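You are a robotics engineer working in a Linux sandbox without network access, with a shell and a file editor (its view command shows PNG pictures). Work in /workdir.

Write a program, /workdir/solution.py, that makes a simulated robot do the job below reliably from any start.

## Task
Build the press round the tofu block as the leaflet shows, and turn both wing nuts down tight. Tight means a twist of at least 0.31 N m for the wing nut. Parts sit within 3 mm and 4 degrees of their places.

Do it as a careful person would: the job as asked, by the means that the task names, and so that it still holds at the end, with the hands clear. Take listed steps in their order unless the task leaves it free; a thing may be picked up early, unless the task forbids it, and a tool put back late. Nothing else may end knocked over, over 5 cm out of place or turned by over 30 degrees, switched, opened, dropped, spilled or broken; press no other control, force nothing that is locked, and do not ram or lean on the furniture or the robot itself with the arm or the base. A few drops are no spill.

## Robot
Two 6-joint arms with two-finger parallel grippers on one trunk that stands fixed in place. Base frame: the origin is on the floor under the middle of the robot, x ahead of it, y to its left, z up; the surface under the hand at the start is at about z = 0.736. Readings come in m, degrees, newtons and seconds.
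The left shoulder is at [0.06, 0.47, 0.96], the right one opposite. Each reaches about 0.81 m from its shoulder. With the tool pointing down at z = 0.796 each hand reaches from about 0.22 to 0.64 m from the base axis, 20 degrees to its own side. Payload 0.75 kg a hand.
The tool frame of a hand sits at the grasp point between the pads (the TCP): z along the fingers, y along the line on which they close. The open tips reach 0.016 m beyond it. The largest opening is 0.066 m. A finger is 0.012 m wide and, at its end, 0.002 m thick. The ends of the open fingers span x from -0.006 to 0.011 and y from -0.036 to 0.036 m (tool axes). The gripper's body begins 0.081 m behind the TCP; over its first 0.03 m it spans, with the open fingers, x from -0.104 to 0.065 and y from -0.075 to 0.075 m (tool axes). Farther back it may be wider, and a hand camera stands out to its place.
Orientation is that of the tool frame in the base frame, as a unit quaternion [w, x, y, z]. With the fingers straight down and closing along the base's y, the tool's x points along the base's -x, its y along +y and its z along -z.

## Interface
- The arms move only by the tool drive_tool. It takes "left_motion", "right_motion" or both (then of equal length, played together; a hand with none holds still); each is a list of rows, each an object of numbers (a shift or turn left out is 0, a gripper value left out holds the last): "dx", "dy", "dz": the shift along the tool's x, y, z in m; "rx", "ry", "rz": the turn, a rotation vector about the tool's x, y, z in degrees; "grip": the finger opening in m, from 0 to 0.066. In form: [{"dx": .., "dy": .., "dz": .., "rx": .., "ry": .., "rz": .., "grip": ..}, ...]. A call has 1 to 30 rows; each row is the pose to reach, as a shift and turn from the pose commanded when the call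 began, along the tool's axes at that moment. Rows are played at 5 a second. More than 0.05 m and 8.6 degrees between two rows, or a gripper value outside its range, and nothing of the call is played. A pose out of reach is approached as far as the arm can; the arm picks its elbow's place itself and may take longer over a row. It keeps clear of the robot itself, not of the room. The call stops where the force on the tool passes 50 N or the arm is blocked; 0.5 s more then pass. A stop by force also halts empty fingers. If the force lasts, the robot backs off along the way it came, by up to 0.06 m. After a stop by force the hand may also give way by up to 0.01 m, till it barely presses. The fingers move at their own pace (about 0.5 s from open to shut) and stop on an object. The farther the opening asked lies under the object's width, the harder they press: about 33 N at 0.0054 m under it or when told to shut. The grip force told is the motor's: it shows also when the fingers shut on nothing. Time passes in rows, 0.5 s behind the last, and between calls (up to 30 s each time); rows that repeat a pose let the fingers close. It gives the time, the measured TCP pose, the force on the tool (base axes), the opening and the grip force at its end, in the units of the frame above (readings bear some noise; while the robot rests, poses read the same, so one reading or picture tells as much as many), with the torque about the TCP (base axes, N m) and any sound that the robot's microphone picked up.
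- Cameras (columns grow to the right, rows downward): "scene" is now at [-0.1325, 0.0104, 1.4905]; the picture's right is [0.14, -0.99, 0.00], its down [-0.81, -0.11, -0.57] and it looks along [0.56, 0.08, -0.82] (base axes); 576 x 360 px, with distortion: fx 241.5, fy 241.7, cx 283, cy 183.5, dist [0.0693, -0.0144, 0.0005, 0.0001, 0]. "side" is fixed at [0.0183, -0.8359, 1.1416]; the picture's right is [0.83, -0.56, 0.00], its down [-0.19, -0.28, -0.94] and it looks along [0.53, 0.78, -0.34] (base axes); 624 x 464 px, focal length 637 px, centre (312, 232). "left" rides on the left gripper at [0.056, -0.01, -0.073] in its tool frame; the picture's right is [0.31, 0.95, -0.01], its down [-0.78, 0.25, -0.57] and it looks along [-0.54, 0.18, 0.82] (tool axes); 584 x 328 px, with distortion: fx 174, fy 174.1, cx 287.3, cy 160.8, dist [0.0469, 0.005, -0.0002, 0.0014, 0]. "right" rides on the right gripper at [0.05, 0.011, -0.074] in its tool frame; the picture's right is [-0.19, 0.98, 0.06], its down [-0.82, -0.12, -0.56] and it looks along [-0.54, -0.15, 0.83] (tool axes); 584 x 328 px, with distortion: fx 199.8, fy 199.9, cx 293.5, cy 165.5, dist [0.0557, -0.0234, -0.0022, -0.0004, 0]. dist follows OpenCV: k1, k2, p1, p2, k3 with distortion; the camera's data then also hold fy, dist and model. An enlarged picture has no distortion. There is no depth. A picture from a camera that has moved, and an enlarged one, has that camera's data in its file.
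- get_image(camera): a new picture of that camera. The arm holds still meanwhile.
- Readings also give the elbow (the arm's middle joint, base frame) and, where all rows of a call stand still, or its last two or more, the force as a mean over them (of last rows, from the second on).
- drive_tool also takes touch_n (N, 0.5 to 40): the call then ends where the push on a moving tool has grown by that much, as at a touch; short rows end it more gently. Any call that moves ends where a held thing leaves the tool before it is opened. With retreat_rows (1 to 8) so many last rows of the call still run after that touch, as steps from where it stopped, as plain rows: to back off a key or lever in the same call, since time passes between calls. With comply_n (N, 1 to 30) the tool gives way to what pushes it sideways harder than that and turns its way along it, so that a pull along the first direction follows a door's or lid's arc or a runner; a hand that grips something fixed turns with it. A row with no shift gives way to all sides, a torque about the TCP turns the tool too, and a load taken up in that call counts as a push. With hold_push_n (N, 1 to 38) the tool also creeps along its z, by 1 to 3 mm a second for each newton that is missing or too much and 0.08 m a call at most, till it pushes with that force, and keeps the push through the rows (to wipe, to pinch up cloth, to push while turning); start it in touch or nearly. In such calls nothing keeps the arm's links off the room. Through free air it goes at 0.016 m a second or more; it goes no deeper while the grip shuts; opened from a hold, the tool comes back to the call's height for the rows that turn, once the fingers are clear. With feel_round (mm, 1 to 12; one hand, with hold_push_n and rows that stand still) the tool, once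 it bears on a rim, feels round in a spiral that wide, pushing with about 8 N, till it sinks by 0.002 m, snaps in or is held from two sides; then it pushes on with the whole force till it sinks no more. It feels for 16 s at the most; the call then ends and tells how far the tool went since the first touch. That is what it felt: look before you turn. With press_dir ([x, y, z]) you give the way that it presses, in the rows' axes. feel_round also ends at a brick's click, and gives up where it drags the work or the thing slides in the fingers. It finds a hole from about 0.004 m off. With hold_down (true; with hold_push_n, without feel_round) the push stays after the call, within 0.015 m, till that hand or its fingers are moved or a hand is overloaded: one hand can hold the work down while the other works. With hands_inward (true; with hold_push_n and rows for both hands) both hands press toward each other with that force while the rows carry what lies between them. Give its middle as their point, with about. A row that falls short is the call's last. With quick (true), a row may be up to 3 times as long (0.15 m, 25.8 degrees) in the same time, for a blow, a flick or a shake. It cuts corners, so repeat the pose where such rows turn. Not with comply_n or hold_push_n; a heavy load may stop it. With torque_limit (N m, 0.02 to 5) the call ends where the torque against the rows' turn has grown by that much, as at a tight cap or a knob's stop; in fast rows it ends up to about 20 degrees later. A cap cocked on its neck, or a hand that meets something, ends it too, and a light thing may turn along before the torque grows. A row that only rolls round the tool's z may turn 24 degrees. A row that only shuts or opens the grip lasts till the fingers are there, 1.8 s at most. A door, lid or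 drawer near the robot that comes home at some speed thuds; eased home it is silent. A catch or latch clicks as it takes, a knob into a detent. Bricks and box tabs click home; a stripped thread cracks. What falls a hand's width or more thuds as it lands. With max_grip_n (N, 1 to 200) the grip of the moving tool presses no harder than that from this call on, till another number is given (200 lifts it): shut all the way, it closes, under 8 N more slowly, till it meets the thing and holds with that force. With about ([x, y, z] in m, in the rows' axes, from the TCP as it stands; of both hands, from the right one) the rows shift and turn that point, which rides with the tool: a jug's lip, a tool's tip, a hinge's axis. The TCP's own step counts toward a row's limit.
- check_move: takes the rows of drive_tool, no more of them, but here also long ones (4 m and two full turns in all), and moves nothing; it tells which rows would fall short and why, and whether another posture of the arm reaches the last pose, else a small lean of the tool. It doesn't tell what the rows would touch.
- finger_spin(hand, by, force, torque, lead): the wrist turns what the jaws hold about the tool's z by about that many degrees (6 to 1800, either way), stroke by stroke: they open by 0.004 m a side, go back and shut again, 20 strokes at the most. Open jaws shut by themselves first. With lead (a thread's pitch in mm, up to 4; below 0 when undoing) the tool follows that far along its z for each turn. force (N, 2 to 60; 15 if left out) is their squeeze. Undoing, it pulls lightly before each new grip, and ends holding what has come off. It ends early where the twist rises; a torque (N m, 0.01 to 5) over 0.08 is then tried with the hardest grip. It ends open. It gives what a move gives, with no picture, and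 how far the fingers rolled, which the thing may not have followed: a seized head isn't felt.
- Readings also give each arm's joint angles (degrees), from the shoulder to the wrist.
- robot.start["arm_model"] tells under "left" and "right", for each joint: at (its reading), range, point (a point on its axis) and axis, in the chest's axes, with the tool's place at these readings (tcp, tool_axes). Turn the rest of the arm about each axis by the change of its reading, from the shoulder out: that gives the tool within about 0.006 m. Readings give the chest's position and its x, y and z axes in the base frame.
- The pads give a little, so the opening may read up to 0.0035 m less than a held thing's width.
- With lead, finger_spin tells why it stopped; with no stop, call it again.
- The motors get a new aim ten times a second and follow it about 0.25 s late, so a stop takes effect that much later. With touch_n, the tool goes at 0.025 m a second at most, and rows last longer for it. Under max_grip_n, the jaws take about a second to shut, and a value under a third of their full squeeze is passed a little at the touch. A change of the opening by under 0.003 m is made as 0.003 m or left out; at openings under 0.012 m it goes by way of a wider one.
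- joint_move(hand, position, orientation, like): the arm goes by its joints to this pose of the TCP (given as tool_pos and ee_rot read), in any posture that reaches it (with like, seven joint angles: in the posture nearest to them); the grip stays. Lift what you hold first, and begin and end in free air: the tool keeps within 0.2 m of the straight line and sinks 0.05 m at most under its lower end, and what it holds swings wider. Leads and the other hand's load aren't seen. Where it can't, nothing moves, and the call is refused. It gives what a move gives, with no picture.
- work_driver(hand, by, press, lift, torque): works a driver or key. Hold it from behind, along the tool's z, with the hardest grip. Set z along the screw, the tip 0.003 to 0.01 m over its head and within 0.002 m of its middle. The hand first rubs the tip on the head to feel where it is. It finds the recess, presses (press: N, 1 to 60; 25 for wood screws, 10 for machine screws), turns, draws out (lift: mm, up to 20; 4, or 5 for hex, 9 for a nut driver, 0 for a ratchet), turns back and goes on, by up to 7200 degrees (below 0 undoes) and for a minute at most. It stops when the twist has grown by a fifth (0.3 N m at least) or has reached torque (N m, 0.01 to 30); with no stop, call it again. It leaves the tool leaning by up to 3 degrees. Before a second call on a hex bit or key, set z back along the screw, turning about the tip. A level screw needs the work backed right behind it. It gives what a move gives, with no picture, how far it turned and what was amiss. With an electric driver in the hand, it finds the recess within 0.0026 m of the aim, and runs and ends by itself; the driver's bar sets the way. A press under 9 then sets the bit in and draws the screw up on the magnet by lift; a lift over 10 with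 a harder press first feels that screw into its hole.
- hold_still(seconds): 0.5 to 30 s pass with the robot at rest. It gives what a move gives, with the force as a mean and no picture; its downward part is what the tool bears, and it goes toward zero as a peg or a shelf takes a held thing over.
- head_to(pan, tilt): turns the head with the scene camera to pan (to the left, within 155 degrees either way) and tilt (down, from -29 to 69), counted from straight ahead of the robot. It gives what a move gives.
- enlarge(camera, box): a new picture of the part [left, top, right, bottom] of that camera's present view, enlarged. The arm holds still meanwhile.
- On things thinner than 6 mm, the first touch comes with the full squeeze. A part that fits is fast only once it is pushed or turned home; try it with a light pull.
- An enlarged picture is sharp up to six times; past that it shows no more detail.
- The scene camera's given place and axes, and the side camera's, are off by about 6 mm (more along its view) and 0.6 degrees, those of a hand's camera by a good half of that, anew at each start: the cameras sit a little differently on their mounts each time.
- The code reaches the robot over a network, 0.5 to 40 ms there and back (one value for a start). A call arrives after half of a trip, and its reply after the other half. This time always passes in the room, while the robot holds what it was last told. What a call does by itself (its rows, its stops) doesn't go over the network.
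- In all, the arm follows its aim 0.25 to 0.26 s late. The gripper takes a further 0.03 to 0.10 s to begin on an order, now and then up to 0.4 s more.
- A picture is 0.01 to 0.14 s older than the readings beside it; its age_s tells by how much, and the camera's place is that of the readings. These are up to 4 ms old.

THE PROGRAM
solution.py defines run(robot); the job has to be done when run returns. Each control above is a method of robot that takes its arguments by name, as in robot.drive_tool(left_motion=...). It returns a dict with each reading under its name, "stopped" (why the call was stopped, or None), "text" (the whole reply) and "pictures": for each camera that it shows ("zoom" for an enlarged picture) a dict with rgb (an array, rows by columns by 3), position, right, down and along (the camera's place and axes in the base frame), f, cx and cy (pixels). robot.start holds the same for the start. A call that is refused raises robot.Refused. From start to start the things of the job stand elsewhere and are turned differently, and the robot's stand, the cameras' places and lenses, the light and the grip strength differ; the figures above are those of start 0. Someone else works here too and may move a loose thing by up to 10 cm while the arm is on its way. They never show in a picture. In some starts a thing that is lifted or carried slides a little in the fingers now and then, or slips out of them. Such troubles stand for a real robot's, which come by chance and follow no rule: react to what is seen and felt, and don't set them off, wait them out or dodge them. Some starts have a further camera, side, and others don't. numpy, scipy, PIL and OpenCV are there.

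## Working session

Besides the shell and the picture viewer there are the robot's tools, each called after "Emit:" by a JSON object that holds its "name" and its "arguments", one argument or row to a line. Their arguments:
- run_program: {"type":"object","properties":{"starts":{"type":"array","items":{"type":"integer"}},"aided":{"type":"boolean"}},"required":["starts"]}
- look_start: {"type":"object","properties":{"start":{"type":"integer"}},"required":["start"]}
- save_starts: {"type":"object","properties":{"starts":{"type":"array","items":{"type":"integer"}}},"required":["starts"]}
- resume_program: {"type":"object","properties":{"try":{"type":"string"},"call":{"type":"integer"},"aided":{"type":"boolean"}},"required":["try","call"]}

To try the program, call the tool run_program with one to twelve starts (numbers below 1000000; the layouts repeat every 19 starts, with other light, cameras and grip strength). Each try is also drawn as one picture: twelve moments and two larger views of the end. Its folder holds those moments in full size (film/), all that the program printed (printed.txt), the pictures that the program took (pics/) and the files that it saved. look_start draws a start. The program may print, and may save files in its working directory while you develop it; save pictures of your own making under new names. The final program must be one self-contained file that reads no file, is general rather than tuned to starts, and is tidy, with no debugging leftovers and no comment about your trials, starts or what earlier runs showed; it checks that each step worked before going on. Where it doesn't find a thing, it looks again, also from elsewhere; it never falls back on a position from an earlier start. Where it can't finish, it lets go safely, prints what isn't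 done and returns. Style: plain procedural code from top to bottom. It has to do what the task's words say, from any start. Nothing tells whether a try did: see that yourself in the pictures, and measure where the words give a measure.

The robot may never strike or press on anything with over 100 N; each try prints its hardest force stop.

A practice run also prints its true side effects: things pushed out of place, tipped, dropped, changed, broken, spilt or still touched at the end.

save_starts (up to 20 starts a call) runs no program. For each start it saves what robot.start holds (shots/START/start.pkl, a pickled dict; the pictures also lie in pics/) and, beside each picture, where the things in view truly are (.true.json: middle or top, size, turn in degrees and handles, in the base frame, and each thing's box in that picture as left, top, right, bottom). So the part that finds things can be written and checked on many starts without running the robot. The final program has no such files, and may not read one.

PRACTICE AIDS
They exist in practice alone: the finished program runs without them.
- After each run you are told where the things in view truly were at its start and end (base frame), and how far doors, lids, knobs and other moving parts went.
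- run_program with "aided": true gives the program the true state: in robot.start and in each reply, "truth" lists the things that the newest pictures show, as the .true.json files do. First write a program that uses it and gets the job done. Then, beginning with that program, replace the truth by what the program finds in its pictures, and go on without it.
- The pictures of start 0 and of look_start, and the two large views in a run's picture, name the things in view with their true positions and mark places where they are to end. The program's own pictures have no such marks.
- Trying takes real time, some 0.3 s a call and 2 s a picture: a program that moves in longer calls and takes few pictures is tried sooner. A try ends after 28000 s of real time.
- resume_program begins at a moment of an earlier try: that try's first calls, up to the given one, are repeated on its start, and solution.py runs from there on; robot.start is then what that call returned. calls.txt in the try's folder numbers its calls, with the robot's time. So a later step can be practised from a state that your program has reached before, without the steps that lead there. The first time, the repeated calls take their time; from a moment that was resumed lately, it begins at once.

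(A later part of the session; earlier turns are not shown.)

```bash
cd /workdir; cat zs.py; cat src/n_run.py
```

```text
import sys,re,numpy as np,pickle,glob
from dev import loadlog
for s in sys.argv[1:]:
    run='runs/'+s; LL=loadlog(run); L={r['n']:r for n,k,r in LL}; K={r['n']:k for n,k,r in LL}; size=pickle.load(open(glob.glob(run+'/cell*')[0],'rb'))['size']*1e3
    z=lambda t:(t['foot_top_z'][0]+t['foot_top_z'][1]+t['centre'][2])/3*1e3
    print(s,'%.3f'%size); n0=n=0; rows=[]
    for l in open(run+'/out.txt'):
        m=re.match(r'\s+\[(\d+)\] look',l)
        if m: n=int(m[1])
        if l.startswith('  STROKE'): what=l.split()[4]
        if l.startswith('   PUSHED'): what='P'+l.split()[1][0]+l.split()[2]
        if l.startswith('  PLATE'):
            T=sum((L[i].get('truth') or [] for i in range(n,n-7,-1)),[]); b=[t for t in T if t['name']=='press base'][0]; z0=z(b)-69*size; o=[]
            for name,mid in (('tofu block',46),('pressing plate',83),('cross bar',109),('press collar',123),('wing nut',137.9)):
                for side in ((0,1) if mid>120 else (None,)):
                    t=[t for t in T if t['name']==name and (side is None or (t['centre'][1]>b['centre'][1])==side)]
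                    o.append('%4.1f'%(z(t[0])-z0-mid*size) if t else '  - ')
            tw=[(i,L[i]) for i in range(n0,n) if 'torque_limit' in K[i]]
            e=' '.join('T %.2f Fz %2.0f'%(tw[-1][1][a+'_ft_torque'][2],tw[-1][1][a+'_contact_force'][2]) for a in('right','left')) if tw else ''
            rows.append('  %-6s t%s p%s b%s c%s %s n%s %s  %s'%(what,*o,e)); n0=n
    k=min(i for i,r in enumerate(rows) if 'tips' in r); print(*rows[k-1:],sep='\n')
# ---------------------------------------------------------------- the whole job

def dish_offset(cell):
    """How far the dish was slid and turned, as a share of what is allowed."""
    offsets = [offset_from(dish["pose"], dish["home"]) for dish in parts_of(cell, "dish") if "home" in dish]
    return max((max(length(offset[:2]) / 0.05, abs(offset[5]) / (30 * DEG)) for offset in offsets), default=0)


def return_dish(cell):
    cell["dish moves"] += 1
    review(cell)
    dish = parts_of(cell, "dish")[0]
    home = turned_like(dish["home"], dish["pose"])
    x, y, yaw = combinations(*[(-1, -0.5, 0, 0.5, 1)] * 3)
    spots = np.array([twist(offset, home[:3, 3]) @ home for offset in np.c_[x, y, 0 * x, np.outer(yaw, Z) * 12] * 0.02])
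    costs = np.where(gaps(dish["shape"], spots, obstacles(cell, dish)) > 4 * MM, x ** 2 + y ** 2 + yaw ** 2, np.inf)
    plan = staging_plan(cell, [dish], spots @ inverse(dish["pose"]), costs)
    if not np.isfinite(plan["cost"]):
        raise Failed("the dish can't be put back")
    print('DISH', plan['cost'], gd(plan['grip']), difference(plan['spot'], home) / U6)
    stage(cell, plan)


def steps_left(cell):
    """What is not done yet, in its order."""
    done = {"survey": cell["fixtures"], "base": cell["pulled"], **{kind: not free_places(cell, kind) for kind in STEPS},
            "dish": dish_offset(cell) < 0.72 or cell["dish moves"] > 2,
            "tightening": sum(nut["resisted"] > 1 for nut in built_nuts(cell)) == 2}
    return [step for step in done if not done[step]]


def do_step(cell, step, failures):
    if step == "survey":
        survey(cell, (0, 12, -12)[failures % 3])
    elif step == "base":
        pull_base(cell)
    elif step == "dish":
        return_dish(cell)
    elif step == "tightening":
        tighten_nuts(cell)
    else:
        build_in(cell, step)


def free_hand(cell, arm):
    """Stands the load somewhere safe if there still is one, and opens the fingers."""
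    part = arm["held"]
    if part and not among(part, cell["built"]) and part["kind"] != "dish":
        set_grip(cell, arm, 0, grip_force(part))
        if arm["opening"] < 2 * MM:
            arm["held"] = None
        else:
            move_straight(cell, arm, shift(Z * 0.02) @ hand_pose(arm), 5 * MM)
            see_load(cell, arm, 3)
            put_away(cell, arm, part["pose"])
    if any(length(centre_of(nut) - hand_pose(arm)[:3, 3]) < 0.025 for nut in built_nuts(cell)):
        set_grip(cell, arm, OPEN)
        rise(cell, arm)
    elif arm["held"] or arm["grip"] == 0:
        let_go(cell, arm)


def recover(cell):
    """Frees the hands and looks at everything anew. The part that was last handled is searched for afresh."""
    for arm in cell["arms"]:
        free_hand(cell, arm)
    for part, pose in cell.pop("last grips", ()):
        cell["failed grips"].append((part["kind"], pose))
        if part["kind"] != "dish" and not among(part, cell["built"]):
            forget_part(cell, part)
    review(cell)
    inspect(cell)


def withdraw(cell, arm):
    """Frees the hand and takes it away from the work."""
    for _ in range(3):
        try:
            free_hand(cell, arm)
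            park(cell, *(other for other in cell["arms"] if other is not arm))
            return
        except (Failed, cell["robot"].Refused) as trouble:
            print(f"Trouble in letting go: {trouble}.")


def report(cell):
    faults = steps_left(cell) + [f"the {part['kind']} is {astray(cell, part, 0) / MM:.0f} mm off its place"
                                 for part in cell["built"] if astray(cell, part, 0) > 3 * MM]
    faults += ["the dish is not back in its place"] * int(dish_offset(cell) > 1)
    print(f"Not done: {', '.join(faults)}." if faults else "The press is built and both nuts are tight.")


def new_cell(robot):
    """All that is known about the robot and the things on the table."""
    return {"robot": robot, "arms": [new_arm(robot.start, side) for side in SIDES], "parts": [], "built": [],
            "fixtures": [], "failed grips": [], "pulled": False, "rebuilt": False, "dish moves": 0}


def run(robot):
    """Does step after step. Where one fails, it frees the hands, looks at everything anew and goes on from there."""
    cell, failures = new_cell(robot), 0
    for _ in range(70):
        try:
            if failures and "survey" not in steps_left(cell):
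                recover(cell)
            do_step(cell, steps_left(cell)[0], failures)
            failures = 0
        except (Failed, robot.Refused) as trouble:
            print(f"Trouble: {trouble}.")
            failures += 1
        if failures > 5 or not steps_left(cell):
            break
    for arm in cell["arms"]:
        withdraw(cell, arm)
    report(cell)
```

```bash
cd /workdir && export PYTHONPATH=$PYTHONPATH:/workdir && python zs.py 035_start96 035_start133 035_start134 035_start135 035_start136 035_start140 2>&1 | head -130
```

```text
035_start96 1.082
  twirl  t-0.1 p-0.2 b 0.0 c-0.1 -0.1 n 1.1  1.8  T 0.10 Fz  2 T -0.03 Fz  2
  tips   t-0.1 p-0.2 b 0.0 c-0.1 -0.1 n 0.8  1.4  T 0.12 Fz  1 T 0.06 Fz -0
  tips   t-0.1 p-0.2 b 0.0 c-0.1 -0.1 n 0.1  0.8  T 0.05 Fz  0 T 0.10 Fz  0
  tips   t-0.1 p-0.5 b 0.0 c-0.8 -0.1 n-0.6 -0.2  T 0.10 Fz  1 T 0.12 Fz  0
  tips   t-0.4 p-1.2 b-1.0 c-1.4 -0.8 n-1.2 -0.9  T 0.09 Fz  1 T 0.12 Fz  2
  tips   t-0.4 p-1.5 b-1.3 c-1.4 -1.4 n-1.2 -1.2  T -0.02 Fz  0 T 0.09 Fz  0
  tips   t-1.1 p-2.2 b-2.0 c-1.8 -2.1 n-1.9 -2.2  T -0.09 Fz  2 T -0.10 Fz -0
  Pr1    t-1.1 p-2.2 b-2.0 c-1.8 -2.1 n-1.9 -2.2  
  Pl2    t-1.1 p-2.2 b-2.0 c-1.8 -2.1 n-1.9 -2.2  
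  Pl0    t-1.1 p-2.2 b-2.0 c-1.8 -2.1 n-1.9 -2.2  
  Pr1    t-1.1 p-2.2 b-2.0 c-1.8 -2.1 n-1.9 -2.2  
035_start133 1.031
  twirl  t 0.0 p-0.1 b 0.1 c-0.3 -0.3 n 1.3  2.0  T 0.10 Fz -2 T -0.09 Fz -0
  tips   t 0.0 p-0.1 b 0.1 c-0.3 -0.3 n 0.6  1.3  T 0.12 Fz  1 T 0.06 Fz  5
  tips   t 0.0 p-0.1 b 0.1 c-0.3 -0.3 n 0.6  0.6  T -0.04 Fz  0 T 0.09 Fz  2
  tips   t 0.0 p-0.1 b 0.1 c-0.3 -0.3 n 0.3  0.3  T 0.10 Fz  4 T 0.09 Fz -2
  tips   t-0.3 p-0.8 b-0.6 c-0.3 -0.3 n-0.4 -0.4  T 0.13 Fz  2 T 0.12 Fz  0
  tips   t-0.6 p-1.4 b-1.2 c-1.3 -1.3 n-1.0 -1.0  T 0.10 Fz -0 T 0.07 Fz  2
  tips   t-1.0 p-1.8 b-1.9 c-2.0 -2.0 n-1.7 -1.7  T 0.14 Fz  1 T 0.11 Fz -1
  tips   t-1.0 p-2.1 b-1.9 c-2.3 -2.3 n-2.0 -2.0  T -0.14 Fz  0 T -0.12 Fz -0
  Pr45   t-1.3 p-2.1 b-2.2 c-2.3 -2.3 n-2.0 -2.0  
  Pl1    t-1.3 p-2.1 b-2.2 c-2.3 -2.3 n-2.0 -2.0  
  tips   t-1.3 p-2.1 b-2.2 c-2.3 -2.3 n-2.0 -2.0  T -0.15 Fz  1 T -0.02 Fz  1
  Pr43   t-1.3 p-2.4 b-2.2 c-2.3 -2.3 n-2.4 -2.0  
  Pr15   t-1.3 p-2.4 b-2.2 c-2.3 -2.3 n-2.4 -2.0  
  Pl-0   t-1.3 p-2.4 b-2.2 c-2.3 -2.3 n-2.4 -2.0  
  Pr1    t-1.3 p-2.4 b-2.2 c-2.3 -2.3 n-2.4 -2.0  
035_start134 1.082
  twirl  t-0.1 p-0.1 b 0.1 c-0.1 -0.1 n 0.8  1.8  T 0.07 Fz  2 T -0.11 Fz  0
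  tips   t-0.1 p-0.1 b 0.1 c-0.1 -0.1 n 0.8  1.5  T 0.08 Fz  0 T 0.10 Fz  1
  tips   t-0.1 p-0.1 b 0.1 c-0.1 -0.1 n-0.2  0.8  T 0.10 Fz -0 T 0.08 Fz  1
  tips   t-0.5 p-0.8 b-0.9 c-0.7 -0.7 n-0.5 -0.2  T 0.07 Fz -0 T 0.11 Fz  0
  tips   t-0.5 p-0.8 b-0.9 c-0.7 -0.7 n-0.5 -0.5  T 0.01 Fz -0 T 0.09 Fz  0
  tips   t-0.5 p-1.5 b-1.3 c-1.4 -1.4 n-1.2 -1.2  T 0.10 Fz  2 T 0.10 Fz  0
  tips   t-0.8 p-1.5 b-1.6 c-1.7 -1.7 n-1.5 -1.5  T -0.12 Fz  1 T -0.09 Fz -2
  Pl49   t-0.8 p-1.8 b-1.9 c-1.7 -1.7 n-1.5 -1.9  
  Pr1    t-0.8 p-1.8 b-1.9 c-1.7 -1.7 n-1.5 -1.9  
  tips   t-1.1 p-2.1 b-1.9 c-1.7 -2.1 n-1.5 -2.2  T -0.07 Fz  0 T 0.07 Fz -0
  tips   t-1.1 p-2.1 b-1.9 c-2.1 -2.4 n-1.5 -2.2  T 0.00 Fz  0 T -0.10 Fz  0
  Pl3    t-1.1 p-2.1 b-1.9 c-2.1 -2.4 n-1.5 -2.2  
  Pr2    t-1.1 p-2.1 b-1.9 c-2.1 -2.4 n-1.5 -2.2  
  Pl0    t-1.1 p-2.1 b-1.9 c-2.1 -2.4 n-1.5 -2.2  
035_start135 0.963
  twirl  t 0.1 p 0.2 b 0.2 c 0.0  0.0 n 1.7  1.7  T -0.08 Fz  0 T 0.05 Fz -0
  tips   t 0.1 p 0.2 b 0.2 c 0.0  0.0 n 1.3  1.3  T 0.13 Fz  1 T 0.06 Fz  0
  tips   t 0.1 p 0.2 b 0.2 c 0.0  0.0 n 0.7  0.7  T 0.11 Fz  4 T 0.13 Fz -1
  tips   t 0.1 p 0.2 b 0.2 c 0.0  0.0 n-0.0 -0.0  T 0.09 Fz  0 T 0.13 Fz  0
  tips   t-0.2 p-0.1 b-0.2 c-0.3 -0.3 n-0.0 -0.0  T -0.24 Fz  0 T -0.26 Fz  0
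  Pr41   t-0.2 p-0.1 b-0.2 c-0.3 -0.3 n-0.0 -0.0  
  Pl32   t-0.2 p-0.1 b-0.2 c-0.3 -0.3 n-0.0 -0.0  
  Pr4    t-0.2 p-0.1 b-0.2 c-0.3 -0.3 n-0.0 -0.0  
  Pl1    t-0.2 p-0.1 b-0.2 c-0.3 -0.3 n-0.0 -0.0  
035_start136 1.026
  twirl  t-0.1 p-0.0 b-0.0 c 0.3  0.3 n 1.0  1.7  T 0.08 Fz -0 T -0.04 Fz  0
  tips   t-0.1 p-0.0 b-0.0 c 0.3  0.3 n 0.7  1.0  T 0.13 Fz  0 T 0.06 Fz  0
  tips   t-0.1 p-0.0 b 0.3 c 0.3  0.3 n-0.0  0.7  T 0.10 Fz -0 T 0.11 Fz  0
  tips   t-0.4 p-0.4 b-0.7 c-0.7 -0.4 n-0.7 -0.0  T 0.13 Fz -1 T 0.13 Fz -0
  tips   t-0.1 p-0.0 b-0.0 c 0.3 -0.1 n-0.0 -0.0  T 0.11 Fz -4 T -0.57 Fz -0
  Pl-0   t-0.1 p-0.0 b-0.0 c 0.3 -0.1 n-0.0 -0.0  
  tips   t-0.1 p-0.0 b-0.0 c 0.3 -0.1 n-0.0 -0.0  T -0.67 Fz  0 T 0.01 Fz -0
  Pr-1   t-0.1 p-0.0 b-0.0 c 0.3 -0.1 n-0.0 -0.0  
  Pl0    t-0.1 p-0.0 b-0.0 c 0.3 -0.1 n-0.0 -0.0  
  Pr-0   t-0.1 p-0.0 b-0.0 c 0.3 -0.1 n-0.0 -0.0  
035_start140 1.035
  twirl  t 0.1 p 0.2 b-0.1 c 0.1  0.1 n 1.0  1.7  T 0.09 Fz  1 T -0.09 Fz  1
  tips   t 0.1 p 0.2 b-0.1 c 0.1  0.1 n 1.0  1.4  T 0.02 Fz -1 T 0.08 Fz  0
  tips   t 0.1 p 0.2 b-0.1 c 0.1  0.1 n 0.7  1.4  T 0.06 Fz  0 T -0.05 Fz  4
  tips   t 0.1 p 0.2 b-0.1 c 0.1  0.1 n 0.7  0.7  T 0.07 Fz  1 T 0.08 Fz  0
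  tips   t 0.1 p 0.2 b-0.1 c 0.1  0.1 n 0.0  0.0  T 0.04 Fz  0 T 0.08 Fz -0
  tips   t 0.1 p 0.2 b-0.1 c-0.2 -0.2 n 0.0  0.0  T -0.23 Fz  1 T -0.25 Fz  2
  Pr46   t 0.1 p-0.2 b-0.4 c-0.5 -0.2 n-0.3  0.0  
  Pl36   t 0.1 p 0.2 b-0.1 c-0.2 -0.2 n 0.0  0.0  
  tips   t 0.1 p 0.2 b-0.1 c-0.2 -0.2 n 0.0  0.0  T -0.59 Fz -1 T 0.08 Fz  0
  Pr1    t 0.1 p 0.2 b-0.1 c-0.2 -0.2 n 0.0  0.0  
  Pl2    t 0.1 p 0.2 b-0.1 c-0.2 -0.2 n 0.0  0.0  
  Pr1    t 0.1 p 0.2 b-0.1 c-0.2 -0.2 n 0.0  0.0  
```

```bash
cd /workdir && cat src/f_motion.py; cat devlog.py; cat s.py
```

```text
# ---------------------------------------------------------------- moving the arms
# A joint comes to rest short of its command, by an amount that depends on the way it went. The command leads by that.

SIDES = ("left", "right")
OPEN, HOVER = 0.066, 0.035
WEIGHTS = {"tofu": 2.5, "plate": 0.8, "bar": 0.8, "wide side": 0.5, "wide end": 0.3, "narrow side": 0.25}


def new_arm(start, side):
    model = start["arm_model"][side]
    chest = shift(start["chest position"])
    chest[:3, :3] = np.transpose(start["chest axes"])
    tool = shift(model["tcp"])
    tool[:3, :3] = Rotation.from_matrix(np.transpose(model["tool_axes"])).as_matrix()
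    arm = dict(side=side, shoulder=carry_points(chest, model["point"][1]), error=0 * ERROR_SPREAD,
               doubt=np.diag(ERROR_SPREAD ** 2), mount=inverse(chest @ tool) @ camera_pose(start["pictures"][side]),
               grey=table_grey(start["pictures"][side]), learned=np.zeros((2, 6)), grip=OPEN, held=None)
    note_readings(arm, start)
    return arm


def note_readings(arm, reply):
    side = arm["side"]
    arm["angles"] = reply[side + "_joint angles"]
    sense = -1 if side == "left" else 1
    joints = np.delete(arm["angles"], 2) * [sense, 1, 1, sense, 1, sense] * DEG
    frames = arm_frames(arm, joints)
    place = frames[-1, :3, 3]
    rates = np.cross(np.einsum("nij,nj->ni", frames[:-1, :3, :3], JOINT_AXES), place - frames[:-1, :3, 3]).T
    arm["joints"] = joints + np.linalg.pinv(rates) @ (reply[side + "_tool_pos"] - place)
    arm["opening"] = reply[side + "_width"]
    arm["twist"] = float(frames[-1, :3, 2] @ reply[side + "_ft_torque"])


def leads(arm, joints):
    """By how much the command must lead each joint when it falls (first row) and when it grows (second row)."""
    forearm = FOREARM * np.sin(joints[1] + joints[2])
    radius = UPPER_ARM * np.sin(joints[1] + UPPER_ARM_LEAN) + forearm
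    usual = [[-0.3, -4.2 * radius, -3.3 * forearm, -0.07, -0.3, -0.2], [0.3, -0.45, -0.1, 0.07, -0.15, 0.2]]
    weight = WEIGHTS.get(arm["held"]["kind"], 0) if arm["held"] else 0
    return (usual - 0.4 * weight * np.r_[0, radius, forearm, 0, 0, 0]) * DEG + arm["learned"]


def take_command(cell, arm):
    """Commands the arm to stay where it is, so that its command is known."""
    arm["command"] = arm["joints"] + leads(arm, arm["joints"]).mean(0)
    pose = arm_frames(arm, arm["command"])[-1]
    orientation = np.roll(Rotation.from_matrix(pose[:3, :3]).as_quat(), 1)
    try:
        note_readings(arm, cell["robot"].joint_move(hand=arm["side"], position=pose[:3, 3].tolist(),
                                                    orientation=orientation.tolist(), like=arm["angles"]))
    except cell["robot"].Refused:
        arm["command"] = arm["joints"]


def play(cell, tracks, **options):
    """Plays rows of joint commands, given as (arm, rows) for one arm or both. Rows that are too long are split."""
    tracks = [(arm, np.r_[[arm["command"]], commands]) for arm, commands in tracks]
    marks = np.r_[0, np.cumsum(np.ceil(np.max([row_counts(arm, commands, 0.048) for arm, commands in tracks], 0)))]
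    for first in range(1, int(marks[-1]) + 1, 30):
        motions = {}
        for arm, commands in tracks:
            origin = inverse(arm_frames(arm, arm["command"])[-1])
            motions[arm["side"] + "_motion"] = rows = []
            for command in interpolate(np.arange(first, marks[-1] + 1)[:30], marks, commands):
                step = origin @ arm_frames(arm, command)[-1]
                values = np.r_[step[:3, 3], turn_vector(step) / DEG, arm["grip"]]
                rows.append(dict(zip(("dx", "dy", "dz", "rx", "ry", "rz", "grip"), values.tolist())))
                arm["command"] = command
        reply = cell["robot"].drive_tool(**motions, **options)
        for arm in cell["arms"]:
            note_readings(arm, reply)
        if reply["stopped"] or "out of reach" in reply["text"]:
            for arm in cell["arms"]:
                take_command(cell, arm)
            raise Failed(reply["stopped"] or "a hand could not reach its aim")


def row_counts(arm, path, pace):
    """How many rows each leg of a joint path takes at so many metres a row. A hand that only rolls may go faster."""
    poses = [arm_frames(arm, joints)[-1] for joints in path]
    steps = np.array([difference(a, b) for a, b in zip(poses, poses[1:])])
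    fastest = 7.5 * DEG + 0.2 * pace if np.ptp(path[:, :5], axis=0).any() else 20 * DEG
    turns = np.linalg.norm(steps[:, 3:], axis=1) / min(fastest, pace / 0.12)
    return np.maximum(np.linalg.norm(steps[:, :3], axis=1) / pace, turns) + 1e-6


def follow(cell, paths, pace, learn=True):
    """Moves through joint readings, given as (arm, path) for one arm or both, easing in and out."""
    legs = len(paths[0][1])
    marks = np.linspace(0, legs, legs * int(np.ceil(16 / legs)) + 1)
    fine = [interpolate(marks, np.arange(legs + 1), np.r_[[arm["joints"]], path]) for arm, path in paths]
    counts = np.max([row_counts(arm, path, pace) for (arm, _), path in zip(paths, fine)], 0)
    rows = int(counts.sum() + 3)
    speeds = np.minimum(np.minimum(np.arange(rows), np.arange(rows)[::-1]) + 1, 3)
    progress = np.r_[0, np.cumsum(speeds)] / speeds.sum() * counts.sum()
    tracks, ways = [], []
    for (arm, _), path in zip(paths, fine):
        aims = interpolate(progress, np.r_[0, np.cumsum(counts)], path)
        commands, way = [arm["command"]], np.zeros(6)
        for before, aim in zip(aims, aims[1:]):
            way = np.where(abs(aim - before) > 1e-7, np.sign(aim - before), way)
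            commands.append(np.where(way == 0, commands[-1], aim + np.choose(way > 0, leads(arm, aim))))
        tracks.append((arm, commands[1:] + commands[-1:] * 2))
        ways.append(way)
    play(cell, tracks)
    if learn:
        for (arm, _), path, way in zip(paths, fine, ways):
            short = np.clip(path[-1] - arm["joints"], -DEG, DEG) * (way != 0)
            gain = 0.3 + np.r_[0.4, 0.4, 0.3, 0, 0, 0.15] * [way < 0, way > 0]
            arm["learned"] = np.clip(arm["learned"] + gain * short, -2 * DEG, 2 * DEG)


def straight_path(arm, goal):
    pose = hand_pose(arm)
    path = joints_for(arm, np.array([between(pose, goal, share) for share in np.linspace(0, 1, 9)[1:]]))
    path[:, 5] = np.unwrap(np.r_[arm["joints"][5], path[:, 5]])[1:]
    return np.clip(path, LOWEST - 0.7 * DEG, HIGHEST + 0.7 * DEG)


def move_straight(cell, arm, goal, pace):
    follow(cell, [(arm, straight_path(arm, goal))], pace)


def rise(cell, arm):
    move_straight(cell, arm, shift(Z * HOVER) @ hand_pose(arm), 8 * MM)


def set_grip(cell, arm, opening, force=200):
    """Moves the fingers. A gentle squeeze is built up slowly, which takes some seconds."""
    arm["grip"] = float(np.clip(opening, 0, OPEN))
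    for limit in [5] * 4 * (force < 10) + [force] * (3 if force < 10 else 1):
        play(cell, [(arm, [arm["command"]] * 4)], max_grip_n=limit)
        print('      grip', arm["opening"] / MM, cell["robot"].last[arm["side"] + "_gripper_force"]) if force < 10 else None


def weighed_misses(pose, goal, points):
    """How far points that ride with the tool are from their goals; height and slant count less than the rest."""
    shifts = (carry_points(goal, points) - carry_points(pose, points)) * [1, 1, 0.3]
    return np.r_[shifts.ravel() / np.sqrt(len(points)), 0.02 * difference(pose, goal)[3:]]


def step_to(cell, arm, goal, points, in_air=True, press=0.0):
    """A short, exact move of points that ride with the tool. Stiff joints stay still where the wrist can make up.

    press is how much farther down the shoulder alone is sent. A stiff joint that sticks is eased, lest it slip later.
    """
    joints = joints_for(arm, goal)
    joints[5] = arm["joints"][5] + wrap(joints[5] - arm["joints"][5])
    limited = np.clip(joints, LOWEST - 0.7 * DEG, HIGHEST + 0.7 * DEG)
    still = abs(limited - arm["joints"]) < np.r_[(0.15, 0, 0.7) if in_air else (0.4, 0, 1.9), 0, 0, 0] * DEG
    free = ~still & (limited == joints)
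    joints = np.where(still, arm["joints"], limited)
    misses = [weighed_misses(true_pose(arm, joints + 1e-5 * way), goal, points) for way in np.eye(7, 6)]
    joints[free] += np.linalg.lstsq((misses[6] - np.array(misses[:6])[free]).T / 1e-5, misses[6])[0]
    joints[1] += press / length((goal[:3, 3] - arm["shoulder"])[:2])
    if abs(joints[1] - arm["joints"][1]) < 0.07 * DEG:
        joints[1] = arm["joints"][1]
    follow(cell, [(arm, [joints])], 4 * MM, in_air)
    stuck = (joints - arm["joints"]) * ~still * [1, 0, 1, 0, 0, 0]
    if not in_air and abs(stuck).max() > 0.3 * DEG:
        play(cell, [(arm, [arm["command"] - stuck])])


def level_misses(arm, goal, points, change=0):
    return (carry_points(goal, points) - carry_points(true_pose(arm, arm["joints"] + change), points))[:, :2]


def steer(cell, arm, goal, points, keep, radius=0.0):
    """Brings points that ride with the tool over their goals by the wrist alone, by way of a circle if it has a radius.

    keep is the share of the joints' strain that is kept up against friction. With none, the wrist goes slack while
    the arm presses on.
    """
    misses = np.array([level_misses(arm, goal, points, 1e-5 * way).ravel() for way in np.eye(7, 6)[3:]])
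    circle = np.r_[ring_ways(10 if radius else 1) * radius, np.zeros((2, 3))][:, :2]
    changes = (misses[3] + np.tile(circle, len(points))) @ np.linalg.pinv((misses[3] - misses[:3]) / 1e-5, 0.05)
    strain = np.clip(arm["command"] - arm["joints"], -DEG, DEG)
    eased = arm["joints"] + keep * strain + (1 - keep) * leads(arm, arm["joints"]).mean(0)
    play(cell, [(arm, np.r_[(eased if keep else arm["command"])[:3], eased[3:]] + np.c_[0 * changes, changes])])


def centre(cell, arm, goal, points, tolerance, keep):
    for _ in range(8):
        print('      centre', difference(goal, hand_pose(arm)) / U6, '%.1f' % (np.linalg.norm(level_misses(arm, goal, points), axis=1).max() / MM))
        if np.linalg.norm(level_misses(arm, goal, points), axis=1).max() < tolerance:
            return
        steer(cell, arm, goal, points, keep)


def height_over(arm, goal, points):
    return (carry_points(hand_pose(arm), points) - carry_points(goal, points))[:, 2].mean()


def line_up(cell, arm, goal, points, tolerance, in_air=True):
    for _ in range(3):
        step_to(cell, arm, goal, points, in_air)
        if -1.5 * MM < height_over(arm, goal, points) < 2.5 * MM:
            break
    centre(cell, arm, goal, points, tolerance, 0.5)


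def sink(cell, arm, goal, points, lowest_height=0.5 * MM):
    """Goes down till the points are that high over their goals or meet a light resistance. Gives their height."""
    wanted = height = height_over(arm, goal, points)
    while height > lowest_height and height - wanted < 3 * MM:
        wanted, likely = min(wanted, height + 1.2 * MM) - 2.2 * MM, height - 1.2 * MM
        step_to(cell, arm, shift(Z * likely) @ goal, points, False, likely - wanted)
        height = height_over(arm, goal, points)
        print('      sink %.1f' % (wanted / MM), difference(goal, hand_pose(arm)) / U6)
    return height


import pickle, time
np.set_printoptions(suppress=True, linewidth=200, precision=1)
U6=np.r_[[MM]*3,[DEG]*3]
class Log:
    def __init__(s, robot):
        s.robot=robot; s.start=robot.start; s.Refused=robot.Refused; s.n=globals().get('CALL',0); s.last=None
        s.f=open('log.pkl','wb'); s.rec('start',{},robot.start)
    def rec(s,name,kw,r):
        r=dict(r); r['n']=s.n; r['pictures']={k:{a:b for a,b in v.items() if a!='rgb'} for k,v in r.get('pictures',{}).items()}
        pickle.dump((name,kw,r),s.f); s.f.flush()
    def __getattr__(s,name):
        if name.startswith('__'): raise AttributeError(name)
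        def f(**kw):
            s.n+=1
            r=getattr(s.robot,name)(**kw); s.rec(name,kw,r)
            if 'time' in r: s.last=r
            if r.get('stopped'): print('  [%d] STOP'%s.n,name,r['stopped'])
            snd=[k+': '+str(v) for k,v in r.items() if 'sound' in k.lower() or 'heard' in k.lower() or 'out of reach' in k]
            if snd: print('  [%d]'%s.n,snd)
            return r
        return f
import zlib, base64, builtins
_OUT=open('out.txt','w')
def print(*a): builtins.print(*a,file=_OUT,flush=True)
def say(*a): print(*a); builtins.print(*a)
_fit_hand=fit_hand; ROB=[None]; _make_view=make_view
def make_view(picture,grey,pose,*a):
    v=_make_view(picture,grey,pose,*a); v['rgb']=undistorted(picture,pose)[0].clip(0,255).astype(np.uint8); return v
def _overlay(view,bodies,others):
    im=cv2.resize(view['rgb'],None,fx=2,fy=2,interpolation=cv2.INTER_CUBIC)
    s=visible_samples(view,list(bodies),list(others)+view.get('hiding',[]),5)
    for p,c in zip(s['pixel'],s['crease']):
        q=((p+0.5)*2-0.5).round().astype(int)
        im[max(q[1],0):q[1]+2,max(q[0],0):q[0]+2]=(0,255,255) if c else (255,0,255)
    return im
def fit_hand(arm,own,other,bodies,freedoms,others=()):
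    P=true_pose(arm,own[0]['joints']); r=_fit_hand(arm,own,other,bodies,freedoms,others)
    if freedoms:
        n=ROB[0].n; t=freedoms[-1]['members'][0]
        for i,v in enumerate(own+other): cv2.imwrite('look%03d_%d.jpg'%(n,i),_overlay(v,bodies,others)[...,::-1])
        print('  [%d] look'%n,t['kind'],'m %.2f/%d'%(t['match'],t['seen']),'views',*['%.2f'%v['match'] for v in own+other],'hand',(difference(P,r[0])/U6).round(1),'moved',(freedoms[-1]['basis']@freedoms[-1]['amount']/U6).round(1))
    return r
KIND={'tofu block':'tofu','narrow side board':'narrow side','wide end board':'wide end','wide side board':'wide side','narrow end board':'narrow end','pressing plate':'plate','cross bar':'bar','press collar':'collar','wing nut':'nut'}
def truth(cell,out=None):
    if 'truth' not in cell['robot'].start: return
    T=cell['robot'].get_image(camera='scene')['truth']; b=[t for t in T if t['name']=='press base']
    if not b: return
    B=inverse(level_pose(np.r_[b[0]['centre'][:2],b[0]['foot_top_z'][0]],b[0]['yaw']*DEG)); r=[]
    for t in T:
        k=KIND.get(t['name']); p=carry_points(B,np.r_[t['centre'][:2],t['foot_top_z'][0]])
        if k and abs(p[0])<.135 and abs(p[1])<.075:
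            d,pl=min((((p-np.array(pl[:3])*cell['size'])/MM,pl) for pl in STEPS[k][0]),key=lambda d:length(d[0])); a=wrap(t['yaw']-b[0]['yaw']-pl[3],180)*(k not in('nut','collar'))
            r.append(''.join(w[0] for w in k.split())+(' %.1f'%length(d) if length(d)<2.3 and abs(a)<3 else ' !(%.1f %.1f %.1f %.0f)'%(*d,a)))
    (out or print)('   TRUE yaw',b[0]['yaw'],*r)
def save(cell):
    truth(cell)
    c={k:v for k,v in cell.items() if k not in('robot','shapes','press view')}; sh=[p.pop('shape') for p in cell['parts']]
    c['sizes']=[s['size'] for s in sh]
    open('cell%03d.pkl'%cell['robot'].n,'wb').write(pickle.dumps(c)); print('  checkpoint',cell['robot'].n)
    for p,s in zip(cell['parts'],sh): p['shape']=s
def reshape(cell):
    cell['shapes']=part_shapes(cell['size'])
    for p,s in zip(cell['parts'],cell['sizes']): p['shape']=finished(dish_shape(),s) if p['kind']=='dish' else cell['shapes'][p['kind']]
_new_cell=new_cell; CELL=[None]
def new_cell(robot):
    if 'STATE' in globals():
        cell,pics=pickle.loads(zlib.decompress(base64.b64decode(STATE))); cell['robot']=robot; reshape(cell); cell.setdefault('rebuilt',False)
        robot.start=dict(robot.start,pictures={k:dict(v,rgb=np.zeros(v['rgb'],np.uint8)) for k,v in pics.items()})
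    else: cell=_new_cell(robot)
    CELL[0]=cell; return cell
def begin(robot):
    robot=ROB[0]=Log(robot); cell=new_cell(robot)
    if not cell['fixtures']: survey(cell,0); save(cell)
    return cell
_tg=tumbled_guesses
def tumbled_guesses(views,shape,middle,known):
    open('near%03d.pkl'%ROB[0].n,'wb').write(zlib.compress(pickle.dumps(([{k:(x.astype(np.float16) if k in('tones','paints') else x) for k,x in v.items()} for v in views],shape,middle,known)),1)); _tg.views=views
    return _tg(views,shape,middle,known)
_fn=find_near
def find_near(cell,kind,spot):
    r=_fn(cell,kind,spot); print('  [%d] NEAR'%ROB[0].n,kind,spot/MM,r)
    if r:
        for i,v in enumerate(_tg.views): cv2.imwrite('near%03d_%d.jpg'%(ROB[0].n,i),_overlay(v,cell['parts'][-1:],cell['parts'][:-1])[...,::-1])
    return r
def gd(g):
    P=g['pose']; z=P[:3,2]; return 'at %s tilt %.0f lean %.0f w%.0f o%.0f'%((carry_points(P,[.0027,0,.016])/MM).round(),np.arctan2(z[0],-z[2])/DEG,np.arcsin(z[1])/DEG,g['width']/MM,g['opening']/MM)
T0=time.time(); _do_step=do_step; _run=run
def do_step(cell,*a):
    if time.time()-T0>5400: raise RuntimeError("dev time")
    _do_step(cell,*a); save(cell)
def run(robot):
    import traceback
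    ROB[0]=Log(robot)
    try: _run(ROB[0]); truth(CELL[0],say)
    except Exception as e: print(traceback.format_exc()); say('EXC',repr(e)[:200])
    T=[l for l in open('out.txt') if l.startswith(('Trouble','Not done','The press'))]
    say('built',len(CELL[0]['built']),'real %.0f'%(time.time()-T0),*[l.strip()[:70] for l in T[-7:]])
```

```bash
cd /workdir && export PYTHONPATH=$PYTHONPATH:/workdir && cat pe.py && python pe.py '035*' | cut -c1-420 | head -60; python zs.py 035_start102 035_start118 035_start137 035_start139 035_start141 2>&1 | grep -v '^  P' | head -60
```

```text
# pe.py glob : strokes after the twirl phase
import sys,glob,re
for d in sorted(glob.glob('runs/'+sys.argv[1])):
    out=[]; tag=''
    for l in open(d+'/out.txt'):
        w=l.split()
        if l.startswith('  STROKE'):
            a,b=[float(x.strip('*')) for x in w[2:4]]; tag='' if 'twirl' in l else '%.1f/%+.1f/%d'%((a+b)/2,a-b,int(w[6])-int(w[5]))+('a' if '*' not in w[3] else 'b' if '*' not in w[2] else '')
        elif 'STOP' in l and out: tag+='!'
        elif 'WIND' in l: n=len(w)-3; tw=w[-1].split(':')[-1]
        elif 'PUSHED' in l: tag='P'+w[1][0]+w[2]+':'+tw
        elif l.startswith('Trouble') and out: out.append('TROUBLE')
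        elif l.startswith('  PLATE') and (tag or not out): out.append(tag+('(%.1f,%.1f)'%(float(w[4]),float(w[5])) if tag[:1]!='P' else ''))
    print(d[14:],*out)
102 (-0.3,-1.7) 1.7/+0.3/-9(-0.7,-1.2) 1.2/-0.1/0(-0.2,-1.2) 0.5/-0.2/-1(-0.7,-1.2) -0.2/-0.4/0!(-0.1,-1.2) Pr5:0.99 Pl6:0.92 Pr1:0.95 Pl1:1.02
118 (0.1,-0.3) 1.7/+0.3/-190(-0.8,0.7) 1.4/-0.0/-187b(0.1,-0.2) 1.4/+1.2/-6a(-0.7,-0.7) 1.2/+0.6/-187!(-0.0,-0.3) Pr47:0.07 Pl33:1.00 0.5/+0.1/-200a!(-0.6,0.1) Pr1:0.91 Pl1:0.95 Pr1:0.97
133 (0.1,-0.2) 1.7/-0.3/-179(0.2,-0.8) 1.2/-0.7/-173b(0.2,-0.6) 1.2/+0.3/7(-0.1,-0.6) 0.4/-0.1/5(0.0,0.0) -0.4/-0.3/7(0.1,0.2) -1.1/-0.3/7(-0.0,0.1) -1.7/-0.6/6!(0.1,1.4) Pr45:0.09 Pl1:1.05 -1.9/-0.5/-36a!(-0.0,-0.7) Pr43:0.53 Pr15:0.91 Pl-0:0.94 Pr1:0.91
134 (0.1,0.0) 1.6/+0.0/-190(0.3,-0.6) 1.3/-0.3/-185(0.3,-0.8) 0.6/-0.5/-185(-0.7,-1.2) -0.0/-0.6/-185b(-1.4,-1.4) -0.3/+0.2/-5(-1.2,-0.8) -1.0/-0.1/-5!(-2.1,-0.3) Pl49:0.12 Pr1:1.11 -1.5/+0.1/42b(-1.3,0.1) -1.4/+0.1/104b!(-1.5,-0.9) Pl3:0.88 Pr2:0.88 Pl0:0.87
135 (0.5,-0.6) 1.6/+0.0/-9(0.4,-0.1) 1.3/-0.1/4(0.5,0.0) 0.7/-0.2/1(0.6,-0.1) 0.2/-0.2/2!(0.5,-0.2) Pr41:0.91 Pl32:0.90 Pr4:1.00 Pl1:0.93
136 (0.7,-0.3) 1.5/-0.3/-170(0.8,-0.1) 0.9/-0.3/-171(0.9,-0.0) 0.3/-0.5/-172(-0.2,-0.5) -0.4/-0.5/-172b!(-0.7,-0.8) Pl-0:0.88 -0.1/+0.1/-45a!(-0.5,-0.1) Pr-1:0.92 Pl0:0.88 Pr-0:0.91
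137 (0.7,-1.0) 1.5/+0.4/-15(0.6,-0.8) 1.1/+0.2/-4(0.8,-0.8) 0.5/+0.2/-6!(0.6,-0.9) Pr46:0.10 Pl41:0.68 0.1/-0.2/-9a!(-0.4,-1.1) Pl1:0.89 Pr2:0.94 Pr1:0.87 Pl2:0.88
138
139 (0.1,-0.7) 1.8/-0.2/181(-0.3,-0.4) 1.2/-0.2/182(-0.5,-0.4) 0.5/-0.3/182(-0.2,-0.3) -0.2/-0.2/181a!(-0.1,-0.6) Pr5:0.88 0.3/-0.6/145b!(0.3,-0.6) Pl4:0.93 Pr1:1.00 Pl0:1.19
140 (0.4,-0.3) 1.6/-0.5/-186b(0.5,0.1) 1.4/-0.2/-64a(0.1,-0.6) 1.3/-0.6/-178b(0.2,-0.4) 1.0/-0.1/2(0.1,-0.1) 0.3/-0.0/1!(-0.1,-0.1) Pr46:0.06 Pl36:0.90 -0.1/+0.2/-7a!(-0.6,-0.5) Pr1:0.88 Pl2:0.89 Pr1:0.95
141 (-1.1,0.6) 1.7/+0.6/183a(-1.3,0.6) 1.6/+0.4/70a(-1.3,0.8) 1.4/-0.2/-109b(-1.1,0.7) 1.4/+0.1/11(-1.7,0.5) 0.6/+0.1/9!(-1.1,0.6) Pr39:0.87 Pl24:0.91 Pr1:0.94 Pl3:0.90
96 (0.1,-0.3) 1.7/+0.0/-190(0.4,-0.7) 1.4/-0.2/-188(0.4,-0.9) 0.8/-0.2/-187(0.2,-0.5) 0.0/-0.3/-188(-0.8,-0.1) -0.6/-0.5/-187b(-1.9,-0.5) -0.9/+0.3/-6!(-1.5,-1.4) Pr1:0.92 Pl2:0.97 Pl0:1.00 Pr1:1.05
035_start102 1.036
  twirl  t 0.2 p 0.2 b-0.1 c 0.1  0.1 n 0.9  0.9  T 0.08 Fz  1 T -0.04 Fz  1
  tips   t 0.2 p 0.2 b-0.1 c 0.1  0.1 n 0.6  0.6  T 0.08 Fz  0 T 0.12 Fz -0
  tips   t 0.2 p 0.2 b-0.1 c 0.1  0.1 n-0.1 -0.1  T 0.13 Fz  3 T 0.12 Fz -1
  tips   t-0.2 p-0.5 b-0.8 c-0.6 -0.6 n-0.7 -0.7  T 0.18 Fz  1 T 0.17 Fz -1
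  tips   t-0.2 p-0.5 b-0.8 c-0.6 -0.6 n-0.7 -0.7  T -0.07 Fz  2 T -0.10 Fz  0
035_start118 1.052
  twirl  t 0.2 p 0.3 b 0.3 c 0.2  0.2 n 1.5  1.5  T 0.11 Fz -2 T -0.09 Fz  0
  tips   t 0.2 p 0.3 b 0.3 c 0.2  0.2 n 1.2  1.2  T 0.12 Fz -0 T 0.09 Fz -0
  tips   t 0.2 p 0.3 b 0.3 c 0.2  0.2 n 1.2  0.2  T -0.09 Fz  2 T 0.09 Fz -2
  tips   t 0.2 p 0.3 b 0.3 c 0.2  0.2 n 0.2  0.2  T 0.10 Fz -0 T -0.01 Fz  0
  tips   t-0.1 p 0.3 b-0.4 c-0.1 -0.1 n-0.2 -0.2  T -0.21 Fz  0 T -0.28 Fz  1
  tips   t-0.1 p-0.1 b-0.4 c-0.1 -0.1 n-0.2 -0.2  T -1.02 Fz  0 T 0.03 Fz -0
035_start137 1.054
  twirl  t 0.2 p 0.2 b 0.2 c 0.1  0.1 n 1.4  1.4  T -0.02 Fz  0 T 0.07 Fz -1
  tips   t 0.2 p 0.2 b 0.2 c 0.1  0.1 n 1.0  1.0  T 0.08 Fz  0 T 0.11 Fz  1
  tips   t 0.2 p 0.2 b 0.2 c 0.1  0.1 n 0.0  0.0  T 0.12 Fz  0 T 0.11 Fz -1
  tips   t-0.1 p 0.2 b-0.5 c-0.3 -0.3 n-0.3 -0.3  T -0.25 Fz  0 T -0.25 Fz  5
  tips   t-0.1 p-0.1 b-0.5 c-0.3 -0.3 n-0.3 -0.3  T -0.41 Fz  1 T -0.05 Fz -0
035_start139 0.997
  twirl  t-0.1 p 0.0 b 0.1 c 0.1  0.1 n 1.3  1.3  T -0.06 Fz  1 T 0.07 Fz -1
  tips   t-0.1 p 0.0 b 0.1 c 0.1  0.1 n 1.3  0.6  T 0.05 Fz  1 T 0.08 Fz  2
  tips   t-0.1 p 0.0 b 0.1 c 0.1  0.1 n 0.3  0.3  T 0.07 Fz -1 T 0.11 Fz -1
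  tips   t-0.1 p-0.3 b-0.6 c 0.1 -0.9 n-0.4 -0.7  T 0.13 Fz  5 T 0.09 Fz  0
  tips   t-0.1 p-0.6 b-0.9 c-0.9 -0.9 n-0.7 -0.7  T -0.06 Fz -0 T -0.02 Fz  1
  tips   t-0.1 p-1.0 b-0.9 c-0.9 -0.9 n-0.7 -0.7  T -0.02 Fz  0 T -0.08 Fz  2
035_start141 1.000
  twirl  t-0.0 p 0.0 b 0.0 c 0.0  0.0 n 2.1  1.8  T -0.05 Fz -1 T 0.06 Fz -0
  tips   t-0.0 p 0.0 b 0.0 c 0.0  0.0 n 2.1  1.8  T 0.06 Fz  0 T 0.05 Fz  3
  tips   t-0.0 p 0.0 b 0.0 c 0.0  0.0 n 1.1  1.8  T 0.08 Fz  1 T 0.01 Fz  0
  tips   t-0.0 p 0.0 b 0.0 c 0.0  0.0 n 1.1  1.1  T 0.01 Fz  0 T 0.12 Fz -1
  tips   t-0.0 p 0.0 b 0.0 c 0.0  0.0 n 0.4  0.1  T 0.07 Fz  1 T 0.10 Fz -0
  tips   t-0.0 p 0.0 b 0.0 c 0.0  0.0 n 0.1  0.1  T -0.27 Fz  1 T -0.30 Fz  0
```

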